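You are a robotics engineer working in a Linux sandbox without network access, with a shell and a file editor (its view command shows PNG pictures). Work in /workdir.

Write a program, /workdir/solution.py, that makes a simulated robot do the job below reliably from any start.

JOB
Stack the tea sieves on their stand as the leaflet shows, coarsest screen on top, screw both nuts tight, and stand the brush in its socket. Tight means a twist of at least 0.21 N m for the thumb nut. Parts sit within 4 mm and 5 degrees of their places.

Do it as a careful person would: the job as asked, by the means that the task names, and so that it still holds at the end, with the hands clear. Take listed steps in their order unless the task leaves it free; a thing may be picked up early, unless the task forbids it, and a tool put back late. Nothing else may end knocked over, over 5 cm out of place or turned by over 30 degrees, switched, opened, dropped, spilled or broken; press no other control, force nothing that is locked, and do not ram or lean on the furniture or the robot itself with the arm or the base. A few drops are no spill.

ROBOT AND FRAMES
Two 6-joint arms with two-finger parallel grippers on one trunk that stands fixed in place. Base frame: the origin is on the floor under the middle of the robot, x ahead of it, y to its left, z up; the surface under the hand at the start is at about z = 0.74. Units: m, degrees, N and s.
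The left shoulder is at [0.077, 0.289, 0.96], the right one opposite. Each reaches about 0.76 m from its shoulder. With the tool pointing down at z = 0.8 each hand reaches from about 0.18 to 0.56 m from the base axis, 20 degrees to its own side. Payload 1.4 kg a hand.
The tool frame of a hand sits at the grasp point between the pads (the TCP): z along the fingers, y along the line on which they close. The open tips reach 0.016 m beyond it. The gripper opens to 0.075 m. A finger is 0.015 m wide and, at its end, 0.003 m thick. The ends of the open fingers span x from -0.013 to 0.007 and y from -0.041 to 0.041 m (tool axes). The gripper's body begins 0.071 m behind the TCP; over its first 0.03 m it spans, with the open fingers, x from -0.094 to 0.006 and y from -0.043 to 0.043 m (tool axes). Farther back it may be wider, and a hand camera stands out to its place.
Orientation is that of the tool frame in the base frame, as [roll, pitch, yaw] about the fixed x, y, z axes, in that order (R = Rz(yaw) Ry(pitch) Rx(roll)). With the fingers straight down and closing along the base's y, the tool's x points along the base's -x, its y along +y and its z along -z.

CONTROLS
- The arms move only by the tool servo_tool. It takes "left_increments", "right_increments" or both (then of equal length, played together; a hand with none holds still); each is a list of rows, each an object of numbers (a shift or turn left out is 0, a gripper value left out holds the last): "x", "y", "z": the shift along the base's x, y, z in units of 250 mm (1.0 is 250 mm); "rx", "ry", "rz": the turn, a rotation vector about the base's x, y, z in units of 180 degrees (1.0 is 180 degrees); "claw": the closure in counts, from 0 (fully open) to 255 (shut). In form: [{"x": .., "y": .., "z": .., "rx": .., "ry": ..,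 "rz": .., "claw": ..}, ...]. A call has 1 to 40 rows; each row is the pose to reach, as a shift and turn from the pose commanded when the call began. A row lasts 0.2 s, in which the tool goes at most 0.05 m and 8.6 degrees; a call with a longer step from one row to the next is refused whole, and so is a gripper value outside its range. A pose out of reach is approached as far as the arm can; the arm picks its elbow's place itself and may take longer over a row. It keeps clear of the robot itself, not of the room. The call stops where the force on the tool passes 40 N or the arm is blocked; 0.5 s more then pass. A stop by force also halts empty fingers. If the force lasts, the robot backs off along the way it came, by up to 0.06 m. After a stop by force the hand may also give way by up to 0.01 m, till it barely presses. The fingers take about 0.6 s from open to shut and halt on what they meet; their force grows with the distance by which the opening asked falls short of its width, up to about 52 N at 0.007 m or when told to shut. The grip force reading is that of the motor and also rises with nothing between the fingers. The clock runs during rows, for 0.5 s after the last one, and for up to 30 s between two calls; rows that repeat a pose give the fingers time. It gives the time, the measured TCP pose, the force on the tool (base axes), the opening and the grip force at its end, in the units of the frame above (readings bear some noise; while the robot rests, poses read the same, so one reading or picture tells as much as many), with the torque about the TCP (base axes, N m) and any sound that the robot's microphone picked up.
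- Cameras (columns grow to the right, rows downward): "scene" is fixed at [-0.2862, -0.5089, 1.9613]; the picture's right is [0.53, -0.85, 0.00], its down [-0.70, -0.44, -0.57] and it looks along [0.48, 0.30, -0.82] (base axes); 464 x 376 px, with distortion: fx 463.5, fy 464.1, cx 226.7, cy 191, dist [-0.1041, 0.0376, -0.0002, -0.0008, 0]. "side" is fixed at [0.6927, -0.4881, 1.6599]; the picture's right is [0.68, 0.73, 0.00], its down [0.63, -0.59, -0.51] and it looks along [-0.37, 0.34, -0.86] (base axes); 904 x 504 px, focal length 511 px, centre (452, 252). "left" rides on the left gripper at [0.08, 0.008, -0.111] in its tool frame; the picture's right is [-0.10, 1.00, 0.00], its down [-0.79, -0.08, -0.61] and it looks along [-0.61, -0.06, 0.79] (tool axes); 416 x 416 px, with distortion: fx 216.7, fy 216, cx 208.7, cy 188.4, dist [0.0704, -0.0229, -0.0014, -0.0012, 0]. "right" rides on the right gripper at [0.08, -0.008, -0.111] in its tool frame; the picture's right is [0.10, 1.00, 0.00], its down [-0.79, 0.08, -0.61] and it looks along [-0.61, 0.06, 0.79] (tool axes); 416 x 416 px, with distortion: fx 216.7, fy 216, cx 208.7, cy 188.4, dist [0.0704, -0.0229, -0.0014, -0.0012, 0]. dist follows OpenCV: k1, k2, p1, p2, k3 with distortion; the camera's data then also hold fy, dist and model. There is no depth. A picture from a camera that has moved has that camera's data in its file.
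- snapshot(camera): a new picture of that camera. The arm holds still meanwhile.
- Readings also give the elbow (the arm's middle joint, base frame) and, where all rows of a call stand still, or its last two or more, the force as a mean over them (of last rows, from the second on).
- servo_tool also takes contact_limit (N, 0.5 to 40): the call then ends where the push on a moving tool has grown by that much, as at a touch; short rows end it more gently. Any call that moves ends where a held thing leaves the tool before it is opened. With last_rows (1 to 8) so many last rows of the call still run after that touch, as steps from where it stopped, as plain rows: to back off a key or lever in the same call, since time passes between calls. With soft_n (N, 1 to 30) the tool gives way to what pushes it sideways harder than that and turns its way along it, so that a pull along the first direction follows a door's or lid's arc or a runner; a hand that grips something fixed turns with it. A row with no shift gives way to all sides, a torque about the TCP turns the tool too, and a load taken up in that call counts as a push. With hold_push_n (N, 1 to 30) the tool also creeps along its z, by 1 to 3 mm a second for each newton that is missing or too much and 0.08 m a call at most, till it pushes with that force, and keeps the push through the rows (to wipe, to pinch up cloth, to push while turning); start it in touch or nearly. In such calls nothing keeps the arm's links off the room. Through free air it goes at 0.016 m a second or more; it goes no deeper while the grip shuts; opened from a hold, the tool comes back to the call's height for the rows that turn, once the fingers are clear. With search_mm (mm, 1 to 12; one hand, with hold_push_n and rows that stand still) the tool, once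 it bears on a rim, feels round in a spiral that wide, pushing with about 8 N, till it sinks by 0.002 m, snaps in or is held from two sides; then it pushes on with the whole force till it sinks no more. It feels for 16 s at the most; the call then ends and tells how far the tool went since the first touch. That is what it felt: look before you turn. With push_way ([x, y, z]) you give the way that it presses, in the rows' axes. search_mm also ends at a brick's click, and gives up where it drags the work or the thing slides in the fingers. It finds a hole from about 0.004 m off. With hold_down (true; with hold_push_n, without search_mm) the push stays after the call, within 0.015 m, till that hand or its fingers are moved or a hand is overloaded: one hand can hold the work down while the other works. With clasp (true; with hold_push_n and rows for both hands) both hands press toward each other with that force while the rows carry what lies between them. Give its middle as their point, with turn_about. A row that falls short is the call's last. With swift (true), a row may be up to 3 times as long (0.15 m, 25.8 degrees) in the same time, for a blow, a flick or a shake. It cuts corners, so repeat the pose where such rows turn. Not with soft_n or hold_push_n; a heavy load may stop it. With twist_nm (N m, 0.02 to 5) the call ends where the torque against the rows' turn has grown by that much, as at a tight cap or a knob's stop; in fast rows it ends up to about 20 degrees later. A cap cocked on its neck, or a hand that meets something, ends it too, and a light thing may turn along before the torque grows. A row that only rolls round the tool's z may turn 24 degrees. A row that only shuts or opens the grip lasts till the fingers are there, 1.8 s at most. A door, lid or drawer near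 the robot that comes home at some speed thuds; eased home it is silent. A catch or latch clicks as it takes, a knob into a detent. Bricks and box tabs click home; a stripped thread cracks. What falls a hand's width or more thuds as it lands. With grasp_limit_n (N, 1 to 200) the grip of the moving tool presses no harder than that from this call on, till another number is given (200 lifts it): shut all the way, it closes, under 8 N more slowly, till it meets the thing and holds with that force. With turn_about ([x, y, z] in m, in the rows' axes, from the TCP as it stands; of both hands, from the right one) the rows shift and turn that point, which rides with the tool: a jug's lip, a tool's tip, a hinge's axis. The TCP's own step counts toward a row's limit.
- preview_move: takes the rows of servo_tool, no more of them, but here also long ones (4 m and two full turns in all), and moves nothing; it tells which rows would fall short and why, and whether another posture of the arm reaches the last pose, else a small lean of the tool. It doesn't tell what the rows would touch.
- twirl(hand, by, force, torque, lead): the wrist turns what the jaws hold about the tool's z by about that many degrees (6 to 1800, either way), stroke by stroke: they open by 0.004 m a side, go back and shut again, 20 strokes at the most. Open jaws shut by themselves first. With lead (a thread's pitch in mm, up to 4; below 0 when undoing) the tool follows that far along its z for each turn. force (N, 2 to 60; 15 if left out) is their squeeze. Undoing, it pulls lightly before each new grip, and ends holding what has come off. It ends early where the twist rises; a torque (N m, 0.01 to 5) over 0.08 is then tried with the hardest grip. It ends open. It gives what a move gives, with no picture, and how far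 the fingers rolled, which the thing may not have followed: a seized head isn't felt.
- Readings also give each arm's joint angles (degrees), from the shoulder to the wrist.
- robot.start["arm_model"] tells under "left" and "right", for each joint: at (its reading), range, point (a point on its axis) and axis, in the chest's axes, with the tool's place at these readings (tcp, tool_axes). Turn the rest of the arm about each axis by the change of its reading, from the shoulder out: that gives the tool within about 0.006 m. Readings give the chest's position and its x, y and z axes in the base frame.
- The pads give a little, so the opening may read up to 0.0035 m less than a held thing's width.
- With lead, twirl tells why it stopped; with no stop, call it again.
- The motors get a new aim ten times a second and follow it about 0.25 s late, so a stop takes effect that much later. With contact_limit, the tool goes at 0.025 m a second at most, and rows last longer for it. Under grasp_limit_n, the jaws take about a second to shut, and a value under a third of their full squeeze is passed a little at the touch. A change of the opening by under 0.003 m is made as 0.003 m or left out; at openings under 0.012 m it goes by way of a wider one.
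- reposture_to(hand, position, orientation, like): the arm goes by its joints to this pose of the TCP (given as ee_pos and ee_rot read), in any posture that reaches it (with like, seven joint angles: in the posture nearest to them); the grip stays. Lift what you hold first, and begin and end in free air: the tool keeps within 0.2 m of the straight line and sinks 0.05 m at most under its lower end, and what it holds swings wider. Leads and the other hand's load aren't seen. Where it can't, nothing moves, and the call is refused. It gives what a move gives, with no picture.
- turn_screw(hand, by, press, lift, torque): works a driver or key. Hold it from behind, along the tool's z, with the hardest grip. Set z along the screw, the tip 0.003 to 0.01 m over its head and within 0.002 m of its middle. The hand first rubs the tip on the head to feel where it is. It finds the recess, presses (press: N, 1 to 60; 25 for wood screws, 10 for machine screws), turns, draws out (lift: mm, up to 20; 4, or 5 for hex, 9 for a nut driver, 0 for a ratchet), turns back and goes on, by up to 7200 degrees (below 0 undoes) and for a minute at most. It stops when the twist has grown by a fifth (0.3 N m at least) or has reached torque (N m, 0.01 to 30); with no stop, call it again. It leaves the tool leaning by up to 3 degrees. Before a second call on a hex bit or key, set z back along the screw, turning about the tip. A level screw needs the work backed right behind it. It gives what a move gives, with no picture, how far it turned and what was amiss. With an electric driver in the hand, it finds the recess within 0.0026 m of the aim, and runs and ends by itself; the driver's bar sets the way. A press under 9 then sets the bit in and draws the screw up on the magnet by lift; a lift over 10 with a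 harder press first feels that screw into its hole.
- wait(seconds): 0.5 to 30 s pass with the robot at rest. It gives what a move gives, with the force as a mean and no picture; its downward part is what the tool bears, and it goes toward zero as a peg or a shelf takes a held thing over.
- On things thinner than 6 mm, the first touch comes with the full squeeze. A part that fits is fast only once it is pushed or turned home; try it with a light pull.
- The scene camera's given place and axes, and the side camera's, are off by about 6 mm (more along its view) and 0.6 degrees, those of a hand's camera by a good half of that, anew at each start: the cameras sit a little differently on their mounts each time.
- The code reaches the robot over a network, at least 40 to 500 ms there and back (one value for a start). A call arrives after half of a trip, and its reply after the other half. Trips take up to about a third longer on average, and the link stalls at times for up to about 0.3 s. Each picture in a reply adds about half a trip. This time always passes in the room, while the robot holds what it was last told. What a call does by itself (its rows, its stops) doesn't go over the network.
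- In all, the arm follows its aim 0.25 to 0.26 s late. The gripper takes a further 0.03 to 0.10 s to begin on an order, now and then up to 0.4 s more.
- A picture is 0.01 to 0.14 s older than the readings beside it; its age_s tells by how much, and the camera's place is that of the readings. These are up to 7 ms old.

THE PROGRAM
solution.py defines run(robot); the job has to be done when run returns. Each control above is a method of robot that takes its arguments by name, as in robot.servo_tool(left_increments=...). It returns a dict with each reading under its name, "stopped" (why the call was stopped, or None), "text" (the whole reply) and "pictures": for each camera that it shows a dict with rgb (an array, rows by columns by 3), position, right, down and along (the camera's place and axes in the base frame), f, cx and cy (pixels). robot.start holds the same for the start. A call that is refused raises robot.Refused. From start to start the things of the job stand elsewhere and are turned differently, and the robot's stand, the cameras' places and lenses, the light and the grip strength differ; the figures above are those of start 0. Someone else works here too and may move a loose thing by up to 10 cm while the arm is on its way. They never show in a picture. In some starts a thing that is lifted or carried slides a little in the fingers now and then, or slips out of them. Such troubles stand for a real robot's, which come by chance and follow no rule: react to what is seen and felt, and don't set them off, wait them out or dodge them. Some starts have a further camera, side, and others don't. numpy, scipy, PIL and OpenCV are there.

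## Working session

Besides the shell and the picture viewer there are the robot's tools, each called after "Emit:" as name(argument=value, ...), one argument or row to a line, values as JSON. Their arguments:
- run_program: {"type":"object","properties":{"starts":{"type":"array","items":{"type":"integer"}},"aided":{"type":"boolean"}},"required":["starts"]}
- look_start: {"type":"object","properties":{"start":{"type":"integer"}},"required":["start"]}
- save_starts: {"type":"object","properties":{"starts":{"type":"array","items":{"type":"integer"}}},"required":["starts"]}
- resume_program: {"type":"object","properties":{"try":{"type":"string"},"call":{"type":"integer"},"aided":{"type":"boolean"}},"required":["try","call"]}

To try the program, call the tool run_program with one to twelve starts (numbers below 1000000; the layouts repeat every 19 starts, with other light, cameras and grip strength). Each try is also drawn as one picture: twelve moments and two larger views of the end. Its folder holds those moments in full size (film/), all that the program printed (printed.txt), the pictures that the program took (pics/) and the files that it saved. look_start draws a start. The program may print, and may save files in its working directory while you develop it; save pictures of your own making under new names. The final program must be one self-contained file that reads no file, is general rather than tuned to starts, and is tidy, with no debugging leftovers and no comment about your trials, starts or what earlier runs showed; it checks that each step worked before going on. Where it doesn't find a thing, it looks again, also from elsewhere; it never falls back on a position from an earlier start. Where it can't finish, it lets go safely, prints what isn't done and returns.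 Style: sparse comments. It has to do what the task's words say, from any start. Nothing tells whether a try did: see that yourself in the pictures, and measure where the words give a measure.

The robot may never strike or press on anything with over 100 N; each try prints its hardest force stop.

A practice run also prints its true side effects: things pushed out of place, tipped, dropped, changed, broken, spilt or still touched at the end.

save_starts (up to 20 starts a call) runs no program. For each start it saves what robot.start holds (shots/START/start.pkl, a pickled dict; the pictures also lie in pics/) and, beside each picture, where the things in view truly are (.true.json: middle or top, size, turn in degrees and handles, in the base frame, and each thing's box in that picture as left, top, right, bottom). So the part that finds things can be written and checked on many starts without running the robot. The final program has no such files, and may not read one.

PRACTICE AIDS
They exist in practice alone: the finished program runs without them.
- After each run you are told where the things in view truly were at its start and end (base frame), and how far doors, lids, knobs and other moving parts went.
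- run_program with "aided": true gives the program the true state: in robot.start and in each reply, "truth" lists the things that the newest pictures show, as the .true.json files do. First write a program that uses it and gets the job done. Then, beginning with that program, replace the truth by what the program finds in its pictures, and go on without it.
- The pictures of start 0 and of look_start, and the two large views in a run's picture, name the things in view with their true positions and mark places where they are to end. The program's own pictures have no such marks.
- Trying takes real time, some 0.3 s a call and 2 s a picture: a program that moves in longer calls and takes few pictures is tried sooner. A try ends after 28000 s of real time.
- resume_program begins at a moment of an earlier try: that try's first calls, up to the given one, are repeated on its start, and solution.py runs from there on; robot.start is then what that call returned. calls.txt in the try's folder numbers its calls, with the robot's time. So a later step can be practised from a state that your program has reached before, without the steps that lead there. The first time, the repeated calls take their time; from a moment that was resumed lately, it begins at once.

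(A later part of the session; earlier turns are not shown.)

View /workdir/tmp/a.png

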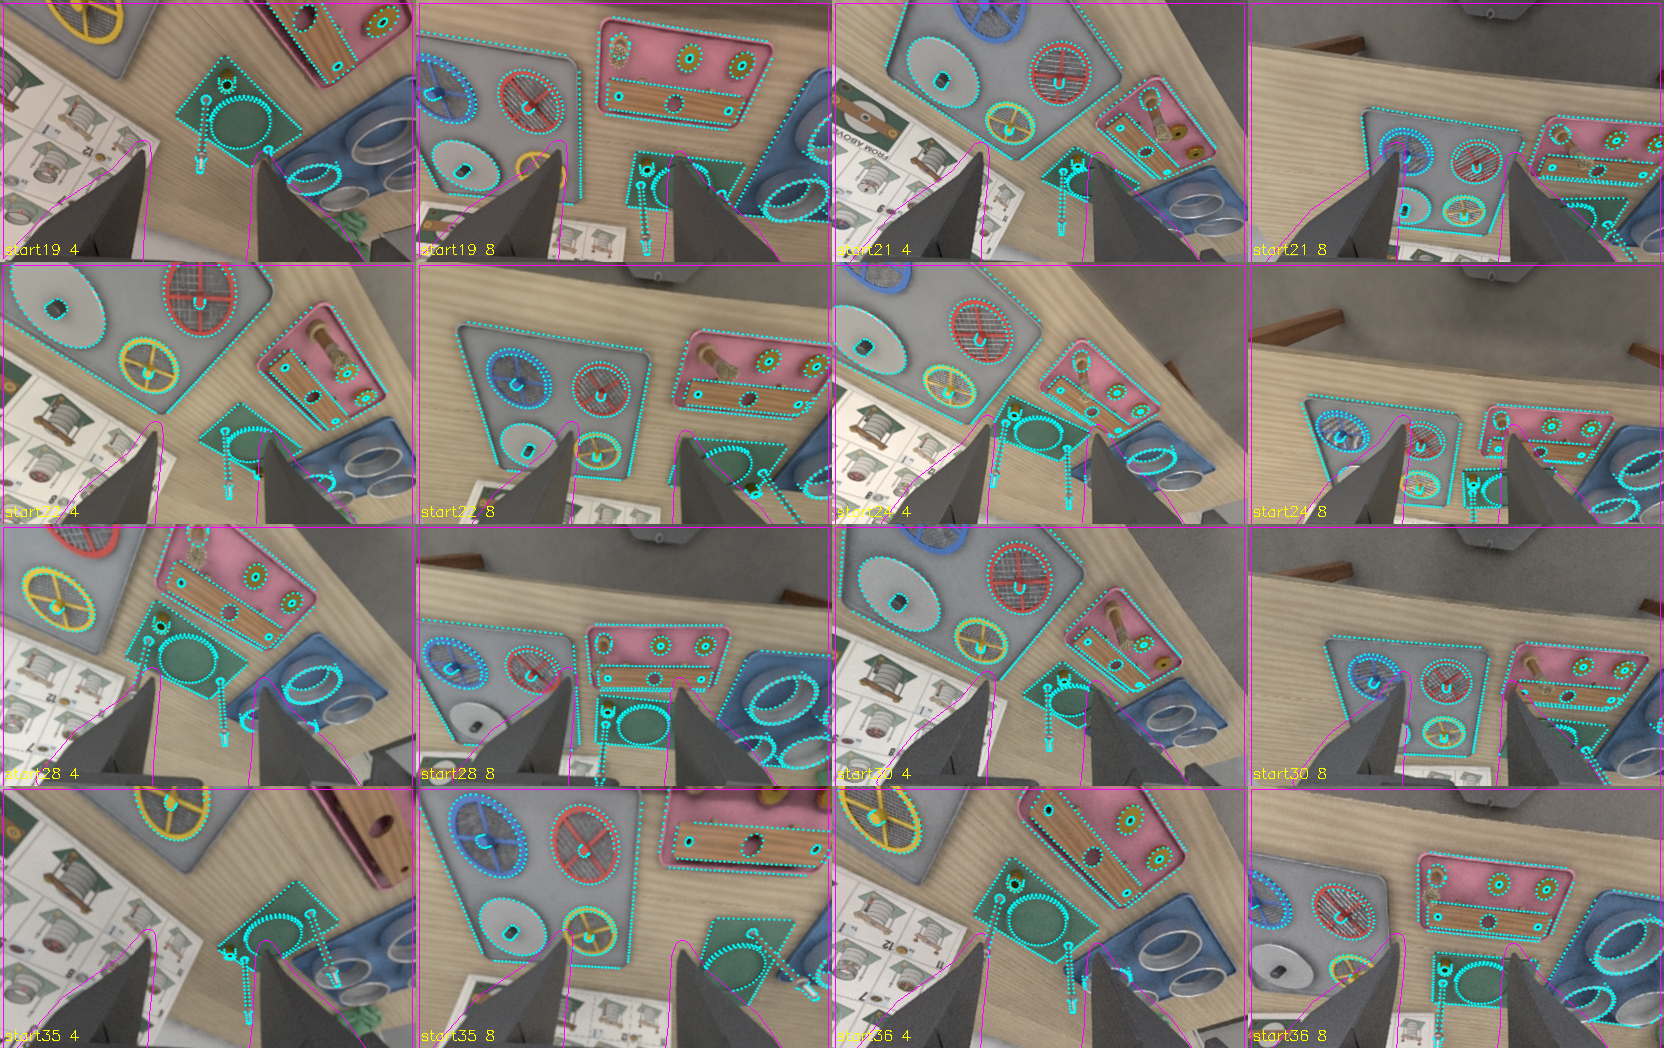

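```bash
cd /workdir; ls; wc -l src/*.py dev/*.py; cat build.sh
```

```text
build.sh
dev
pics
runs
shots
solution.py
src
start0
tmp
   149 src/a_geom.py
   215 src/b_shapes.py
   170 src/c_vision.py
   321 src/d_world.py
   142 src/e_plan.py
   152 src/f_hand.py
   552 src/g_job.py
    80 dev/ba0.py
    80 dev/ba1.py
    40 dev/ba2.py
    13 dev/calls.py
    34 dev/devrun.py
    19 dev/e1.py
    28 dev/e2.py
     7 dev/e2a.py
    21 dev/e2b.py
    31 dev/e5.py
    36 dev/explore_base.py
    53 dev/fing.py
    13 dev/full.py
   187 dev/g0.py
    28 dev/g1.py
    15 dev/h_err.py
    18 dev/lagdata.py
    17 dev/lib.py
    22 dev/m1.py
    27 dev/m2.py
    13 dev/m3.py
    17 dev/m4.py
    12 dev/mont.py
    15 dev/p1.py
    17 dev/p2.py
    40 dev/rp.py
    35 dev/spy.py
    22 dev/t1.py
    17 dev/t10.py
    18 dev/t2.py
     8 dev/t2b.py
    20 dev/t3.py
    12 dev/t4.py
    18 dev/t5.py
     8 dev/t6.py
    49 dev/t7.py
    20 dev/t8.py
    18 dev/t9.py
    13 dev/t_kin.py
    16 dev/tr.py
    78 dev/vis0.py
  2936 total
#!/bin/sh
# usage: build.sh out extra...
out=$1; shift
cat src/*.py "$@" > $out
```

```bash
cd /workdir; cat src/a_geom.py src/b_shapes.py
```

```text
"""Stacks the tea sieves on their stand, clamps them and stands the brush in its socket."""
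import itertools
import re

import cv2
import numpy as np
from scipy.sparse.csgraph import dijkstra
from scipy.spatial.transform import Rotation

HANDS = ("left", "right")
SIDE = {"left": 1, "right": -1}
TABLE = 0.74
UP = np.array([0.0, 0.0, 1.0])


# ---------------------------------------------------------------- geometry

def turn(axis, angle):
    """Rotation matrices about a coordinate axis; the angle (radians) may be an array."""
    c, s = np.cos(angle), np.sin(angle)
    i, j = (axis + 1) % 3, (axis + 2) % 3
    R = np.zeros(np.shape(angle) + (3, 3))
    R[..., axis, axis] = 1
    R[..., i, i], R[..., i, j], R[..., j, i], R[..., j, j] = c, -s, s, c
    return R


def rigid(p=(0, 0, 0), R=np.eye(3)):
    p = np.asarray(p, float)
    T = np.zeros(np.broadcast_shapes(p.shape[:-1], R.shape[:-2]) + (4, 4))
    T[..., :3, :3], T[..., :3, 3], T[..., 3, 3] = R, p, 1
    return T


def inverse(T):
    R = np.swapaxes(T[..., :3, :3], -1, -2)
    return rigid(-(R @ T[..., :3, 3:])[..., 0], R)


def apply(T, points):
    return np.asarray(points) @ T[:3, :3].T + T[:3, 3]


def twist(v):
    v = np.array(v, float)
    return rigid(v[..., :3], Rotation.from_rotvec(v[..., 3:]).as_matrix())


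def untwist(T):
    return np.concatenate([T[..., :3, 3], rotvec(T)], -1)


def adjoint(T):
    R = T[:3, :3]
    return np.block([[R, np.cross(T[:3, 3], R.T).T], [np.zeros((3, 3)), R]])


def spread(mm, degrees):
    """Covariance of a twist, from its deviations along and about each axis."""
    return np.diag(np.r_[np.broadcast_to(mm, 3) / 1000, np.radians(np.broadcast_to(degrees, 3))] ** 2 + 1e-14)


def rotvec(R):
    return Rotation.from_matrix(R[..., :3, :3]).as_rotvec()


def shifted(T, d):
    return rigid(d) @ T


def raised(T, dz):
    return shifted(T, UP * dz)


def turned_about(T, point, R):
    return rigid(point, R) @ shifted(T, -np.asarray(point))


def yaw_of(T):
    return np.arctan2(T[1, 0], T[0, 0])


def tilt_of(T):
    return np.degrees(np.arccos(np.clip(T[2, 2], -1, 1)))


def wrap(angle):
    return (angle + np.pi) % (2 * np.pi) - np.pi


def unit(v):
    return v / (np.linalg.norm(v, axis=-1, keepdims=True) + 1e-12)


def pointing(azimuth, tilt, lean=0.0):
    """Tool axes: fingers down, tipped ahead by tilt and sideways by lean, facing azimuth (degrees)."""
    return turn(2, np.radians(azimuth)) @ turn(0, np.radians(lean)) @ turn(1, np.pi - np.radians(tilt))


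def between(A, B, step=0.01, angle=4.0):
    """Poses on the straight way from A to B, without A."""
    d, r = B[:3, 3] - A[:3, 3], rotvec(B @ inverse(A))
    n = int(max(1, np.ceil(np.linalg.norm(d) / step), np.ceil(np.degrees(np.linalg.norm(r)) / angle)))
    u = np.arange(1, n + 1)[:, None] / n
    return rigid(A[:3, 3] + u * d, Rotation.from_rotvec(u * r).as_matrix() @ A[:3, :3])


# ---------------------------------------------------------------- arm kinematics

SHOULDER, UPPER_ARM, FOREARM, ELBOW_BEND, WRIST = 0.02, 0.264, 0.2523, np.radians(13.76), 0.074
WRIST_TO_TCP = np.array([0.044, 0.0, 0.166])
JOINT_LOW = np.radians([-140, -88, 13.76, -88, -88, -118])
JOINT_HIGH = np.radians([140, 118, 175, 88, 88, 118])


def arm_base(hand):
    return np.array([0.06, 0.3 * SIDE[hand], 0.96])


def forward(hand, q):
    """Tool poses for joint angles q (..., 6), signed alike for both arms."""
    a2, a3, a4 = q[..., 1], q[..., 1] + q[..., 2] - ELBOW_BEND, q[..., 1] + q[..., 2] + q[..., 3]
    r = SHOULDER + UPPER_ARM * np.sin(a2) + FOREARM * np.sin(a3) + WRIST * np.sin(a4)
    z = UPPER_ARM * np.cos(a2) + FOREARM * np.cos(a3) + WRIST * np.cos(a4)
    R = turn(2, q[..., 0]) @ turn(1, a4) @ turn(0, q[..., 4]) @ turn(2, q[..., 5])
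    wrist = np.stack([r * np.cos(q[..., 0]), r * np.sin(q[..., 0]), z], -1)
    return rigid(arm_base(hand) + wrist + R @ WRIST_TO_TCP, R)


def joints(hand, T):
    """Joint angles for tool poses; the elbow comes out beyond straight where a pose is too far."""
    w = T[..., :3, 3] - T[..., :3, :3] @ WRIST_TO_TCP - arm_base(hand)
    q1 = np.arctan2(w[..., 1], w[..., 0])
    R = turn(2, -q1) @ T[..., :3, :3]
    a4 = np.arctan2(R[..., 0, 2], R[..., 2, 2]) % (2 * np.pi)
    q5 = -np.arcsin(np.clip(R[..., 1, 2], -1, 1))
    q6 = np.arctan2(R[..., 1, 0], R[..., 1, 1])
    r = np.hypot(w[..., 0], w[..., 1]) - SHOULDER - WRIST * np.sin(a4)
    z = w[..., 2] - WRIST * np.cos(a4)
    c = (r * r + z * z - UPPER_ARM ** 2 - FOREARM ** 2) / (2 * UPPER_ARM * FOREARM)
    bend = np.arccos(np.clip(c, -1, 1)) - np.maximum(c - 1, 0)
    q2 = np.arctan2(r, z) - np.arctan2(FOREARM * np.sin(bend), UPPER_ARM + FOREARM * np.cos(bend))
    q3 = bend + ELBOW_BEND
    return np.stack([q1, q2, q3, a4 - q2 - q3, q5, q6], -1)


def read_pose(reply, hand):
    R = Rotation.from_euler("xyz", reply[hand + "_ee_rot"], degrees=True).as_matrix()
    return rigid(reply[hand + "_ee_pos"], R)


# ---------------------------------------------------------------- shapes
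# A part's origin is the middle of its underside. An edge's colour is its Lab step from outside to inside.

LIGHT, DARK, ANY = (1, 0, 0), (-1, 0, 0), (0, 0, 0)
GREEN, WOOD, BROWN = (0, -1, -0.5), (0, -0.5, 1), (-0.4, 0.1, 1)
NEAR, FAR = 1, -1
STUDS = np.array([[0.08, 0.0], [-0.08, 0.0]])
SOCKET, HOLDER = np.array([0.078, -0.0465]), np.array([0.085, -0.031])
TRAY_FLOOR = 0.004


class Circle:
    def __init__(self, z, r, colour, facing=0, at=(0, 0)):
        self.centre, self.r, self.colour, self.facing = np.array([*at, z]), r, colour, facing

    def marks(self, eye, spacing):
        """Points on the edge, with the ways along it and out of it."""
        a = np.linspace(0, 2 * np.pi, max(12, int(2 * np.pi * self.r / spacing)), endpoint=False)
        out = np.stack([np.cos(a), np.sin(a), 0 * a], -1)
        return self.centre + self.r * out, np.cross(UP, out), out


class Flanks:
    facing = 0

    def __init__(self, low, high, r, colour, at=(0, 0)):
        self.low, self.high, self.r, self.colour, self.at = low, high, r, colour, np.array([*at, 0])

    def marks(self, eye, spacing):
        d = eye - self.at
        away = np.hypot(d[0], d[1])
        n = max(3, int((self.high - self.low) / spacing * away / np.hypot(away, d[2] - self.high)))
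        a = np.arctan2(d[1], d[0]) + np.repeat([1, -1], n) * np.arccos(min(self.r / away, 1))
        out = np.stack([np.cos(a), np.sin(a), 0 * a], -1)
        z = np.tile(self.low + (np.arange(n) + 0.5) / n * (self.high - self.low), 2)
        return self.at + self.r * out + z[:, None] * UP, np.tile(UP, (2 * n, 1)), out


class Line:
    def __init__(self, a, b, out, colour, facing=0):
        self.a, self.b, self.out, self.colour, self.facing = np.array(a), np.array(b), out, colour, facing

    def marks(self, eye, spacing):
        n = max(2, int(np.linalg.norm(self.b - self.a) / spacing))
        u = (np.arange(n)[:, None] + 0.5) / n
        return self.a + u * (self.b - self.a), np.tile(unit(self.b - self.a), (n, 1)), np.tile(self.out, (n, 1))


def rectangle(a, b, z, colour, facing=0, corner=0.003):
    return [edge for s in (1, -1) for edge in (
        Line((s * a, corner - b, z), (s * a, b - corner, z), (s, 0, 0), colour, facing),
        Line((corner - a, s * b, z), (a - corner, s * b, z), (0, s, 0), colour, facing))]


class Tube:
    def __init__(self, low, high, outer, inner=-1.0, at=(0, 0)):
        self.low, self.high, self.outer, self.inner, self.at = low, high, outer, inner, np.array(at)

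    def distance(self, p):
        r = np.hypot(p[..., 0] - self.at[0], p[..., 1] - self.at[1])
        return beyond(np.maximum(r - self.outer, self.inner - r),
                      np.maximum(p[..., 2] - self.high, self.low - p[..., 2]))

    def balls(self):
        if self.outer < 0.012:
            return np.array([(*self.at, z, self.outer) for z in np.arange(self.low + self.outer, self.high, 0.008)])
        return np.array([(self.outer * np.cos(a), self.outer * np.sin(a), z, 0) for z in (self.low, self.high)
                         for a in np.arange(0, 2 * np.pi, 0.012 / self.outer)])

    def blocks(self, p, way, start, end, pad):
        t = (np.array([[self.low - pad], [self.high + pad]]) - p[:, 2]) / way[:, 2]
        a, b = np.maximum(t.min(0), start), np.minimum(t.max(0), end)
        q, e = p[:, :2] - self.at, way[:, :2]
        nearest = np.clip(-(q * e).sum(1) / (e * e).sum(1), a, b)
        r = np.linalg.norm(q + e * np.stack([nearest, a, b])[..., None], axis=-1)
        return (b > a) & (r[0] < self.outer + pad) & (r[1:].max(0) > self.inner - pad)


class Box:
    def __init__(self, low, high):
        self.low, self.high = np.array(low), np.array(high)

    def distance(self, p):
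        d = np.maximum(p - self.high, self.low - p)
        return beyond(beyond(d[..., 0], d[..., 1]), d[..., 2])

    def balls(self):
        r = (self.high[2] - self.low[2]) / 2
        x, y = (np.linspace(self.low[k] + r, self.high[k] - r, n) for k, n in ((0, 19), (1, 3)))
        return np.array([(a, b, self.low[2] + r, r) for a in x for b in y])

    def blocks(self, p, way, start, end, pad):
        t = np.stack([self.low - pad - p, self.high + pad - p]) / way
        return np.minimum(t.max(0).min(1), end) > np.maximum(t.min(0).max(1), start)


def beyond(a, b):
    return np.hypot(np.maximum(a, 0), np.maximum(b, 0)) + np.minimum(np.maximum(a, b), 0)


class Shape:
    """Edges and solids of a part; rest is its height over the table at first, sure a convincing likeness."""

    def __init__(self, radius, height, edges, solids, faint=(), rest=TRAY_FLOOR, sure=0.42, round_=True):
        self.radius, self.height, self.solids = radius, height, solids
        self.edges, self.clear_edges = [*edges, *faint], len(edges)
        self.rest, self.sure, self.round = rest, sure, round_

    def outline(self, eye, spacing):
        """Marks seen from eye: place, way along (the inside to its left), colour, edge number, whether it must show."""
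        parts = []
        for k, edge in enumerate(self.edges):
            p, along, out = edge.marks(eye, spacing)
            to_eye = unit(eye - p)
            keep = ((out * to_eye).sum(1) - 0.05) * edge.facing >= 0
            along = along * np.where((np.cross(out, along) * to_eye).sum(1) < 0, -1, 1)[:, None]
            colour = unit(np.array(edge.colour, float))
            parts.append(np.c_[p, along, np.tile([*colour, k, k < self.clear_edges], (len(p), 1))][keep])
        return np.concatenate(parts)

    def hides(self, eye, p, pad):
        length = np.linalg.norm(eye - p, axis=1)
        way = (eye - p) / length[:, None] + 1e-9
        start = 0.003 if pad <= 0 else 0.002 + pad
        return np.any([np.zeros(len(p), bool)] + [s.blocks(p, way, start, length, pad) for s in self.solids], 0)


def rim(z):
    return [Circle(z - 0.0008, 0.051, LIGHT, NEAR), Circle(z - 0.0002, 0.0506, LIGHT, FAR),
            Circle(z - 0.0002, 0.0474, ANY, NEAR), Circle(z - 0.0008, 0.047, DARK, FAR)]


def screen(colour):
    return Shape(0.0452, 0.024,
                 [Circle(0.0055, 0.0452, colour, FAR), Circle(0.003, 0.0452, colour, NEAR),
                  Circle(0.0055, 0.0385, -np.array(colour), NEAR), Circle(0.024, 0.0063, colour, FAR),
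                  Flanks(0.008, 0.023, 0.0063, colour)],
                 [Tube(0, 0.005, 0.0452), Tube(0, 0.024, 0.0063)])


def bar(colour, rest):
    return Shape(0.098, 0.01,
                 rectangle(0.096, 0.019, 0.01, colour, FAR) + rectangle(0.096, 0.019, 0.0, colour, NEAR)
                 + [Circle(0.01, 0.0122, (-1, 0, -0.5))] + [Circle(0.01, 0.0046, DARK, 0, at) for at in STUDS],
                 [Box((-0.096, -0.019, 0), (0.096, 0.019, 0.01))], rest=rest, sure=0.33, round_=False)


def tray(a, b, colour, edges=(), solids=()):
    rims = [Box(*np.sort([(s * x, s * y, 0), (s * a, s * b, 0.013)], 0))
            for s in (1, -1) for x, y in ((a - 0.004, -b), (-a, b - 0.004))]
    return Shape(np.hypot(a, b), 0.024,
                 rectangle(a, b, 0.012, colour, FAR, 0.014) + rectangle(a, b, 0.007, colour, NEAR, 0.014) + [*edges],
                 [Box((-a, -b, 0), (a, b, TRAY_FLOOR)), *rims, *solids], rest=0.0, sure=0.3, round_=False)


SHAPES = {
    "ring tray": tray(0.1375, 0.1375, (-0.3, 0, -1)),
    "screen tray": tray(0.1325, 0.1325, (-0.3, 0, -1)),
    "clamp tray": tray(
        0.1125, 0.0575, (0, 1, -0.6),
        [Flanks(0.006, 0.023, 0.012, WOOD, HOLDER), Circle(0.024, 0.012, WOOD, FAR, HOLDER),
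         Circle(0.004, 0.012, WOOD, NEAR, HOLDER)],
        [Tube(0, 0.024, 0.012, 0.0075, HOLDER)] + [Box((x - 0.004, 0.002, 0), (x + 0.004, 0.048, 0.016)) for x in (-0.05, 0.05)]),
    "stand": Shape(
        0.119, 0.17,
        rectangle(0.1, 0.065, 0.0093, GREEN, FAR) + rectangle(0.0995, 0.0645, 0.004, GREEN, NEAR)
        + [Circle(0.0143, 0.0527, DARK, FAR), Flanks(0.012, 0.032, 0.0118, (0, 1, 1), SOCKET),
           Circle(0.0343, 0.0118, (0.5, 1, 1), FAR, SOCKET), Circle(0.0343, 0.0075, DARK, 0, SOCKET)]
        + [edge for at in STUDS for edge in (
            Circle(0.015, 0.0074, (1, 1, 0), 0, at), Flanks(0.02, 0.075, 0.0039, ANY, at),
            Flanks(0.075, 0.138, 0.0039, ANY, at), Circle(0.147, 0.0068, ANY, FAR, at),
            Flanks(0.152, 0.168, 0.0038, ANY, at), Circle(0.17, 0.003, ANY, FAR, at))],
        [Box((-0.1, -0.065, 0), (0.1, 0.065, 0.009)), Tube(0, 0.0343, 0.0118, 0.0075, SOCKET)]
        + [solid for at in STUDS for solid in (Tube(0, 0.17, 0.0039, at=at), Tube(0.143, 0.147, 0.0068, at=at))],
        [Circle(0.0143, 0.0565, LIGHT, NEAR), Circle(0.01, 0.0565, DARK, NEAR), Circle(0.0143, 0.0527, DARK, NEAR)], rest=0.0, sure=0.28, round_=False),
    "pan": Shape(0.051, 0.03, rim(0.03), [Tube(0, 0.0295, 0.051, 0.047), Tube(0, 0.002, 0.051)],
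                 [Flanks(0.003, 0.027, 0.051, ANY)], sure=0.38),
    "ring": Shape(0.051, 0.042, rim(0.042) + [Circle(0.011, 0.0377, (-1, 0, -1))],
                  [Tube(0.008, 0.0415, 0.051, 0.047), Tube(0, 0.011, 0.046, 0.038)],
                  [Flanks(0.01, 0.039, 0.051, ANY)]),
    "fine screen": screen((0, 0.4, -1)),
    "medium screen": screen((0.3, 0, 1)),
    "coarse screen": screen((0, 1, 0.6)),
    "lid": Shape(0.051, 0.034,
                 [Circle(0.011, 0.051, ANY), Flanks(0.014, 0.032, 0.0076, DARK),
                  Circle(0.0335, 0.0076, DARK, FAR), Circle(0.012, 0.0076, DARK, NEAR)],
                 [Tube(0.008, 0.011, 0.051), Tube(0, 0.011, 0.046), Tube(0.01, 0.0335, 0.0076)], sure=0.5),
    "bar": bar(ANY, 0.0),
    "bar on blocks": bar(WOOD, 0.016),
    "nut": Shape(0.0145, 0.016, [Circle(0.016, 0.0145, (0.3, -1, 1)), Circle(0.016, 0.004, DARK)],
                 [Tube(0.006, 0.016, 0.0145), Tube(0, 0.006, 0.009)]),
    "brush": Shape(0.01, 0.101, [Flanks(0.002, 0.03, 0.0068, BROWN), Flanks(0.03, 0.06, 0.0068, BROWN),
                                 Circle(0.0005, 0.0065, BROWN, NEAR), Flanks(0.063, 0.074, 0.0075, ANY)],
                   [Tube(0, 0.075, 0.0068), Tube(0.075, 0.101, 0.0095)], sure=0.3),
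}

PLINTH = Box((-0.07, -0.44, 0.8), (0.165, 0.44, 0.86))

# A finger in the tool's frame: z, x of its back, thickness.
FINGER = np.array([[0.016, -0.003, 0.003], [0.004, -0.016, 0.005], [-0.016, -0.036, 0.008],
                   [-0.036, -0.058, 0.016], [-0.046, -0.092, 0.021], [-0.07, -0.092, 0.023]])
FINGER_FRONT, OPEN = 0.006, 0.075


def open_fingers():
    z, x = [0.0135, 0.008, 0.0, -0.01, -0.02, -0.03], [-0.0065, -0.0112, -0.0183, -0.0248, -0.0311, -0.0375]
    back = np.c_[x, np.full(6, OPEN / 2), z]
    z, y = [0.0135, 0.006, -0.004, -0.016, -0.028, -0.04], [0.0009, 0.0027, 0.0044, 0.0067, 0.0118, 0.0168]
    front = np.c_[np.full(6, FINGER_FRONT), OPEN / 2 + np.array(y), z]
    tip = np.array([[0.0027, OPEN / 2 + 0.0005, 0.016], [0.0027, OPEN / 2 + 0.002, 0.016]])
    return Shape(0.06, 0, [Line(a * (1, s, 1), b * (1, s, 1), np.multiply(out, (1, s, 1)), DARK)
                           for line, out in ((back, (-1, -1, 0)), (front, (0, 1, 0)), (tip, (0, 0, 1)))
                           for a, b in zip(line, line[1:]) for s in (1, -1)], [], round_=False)
```

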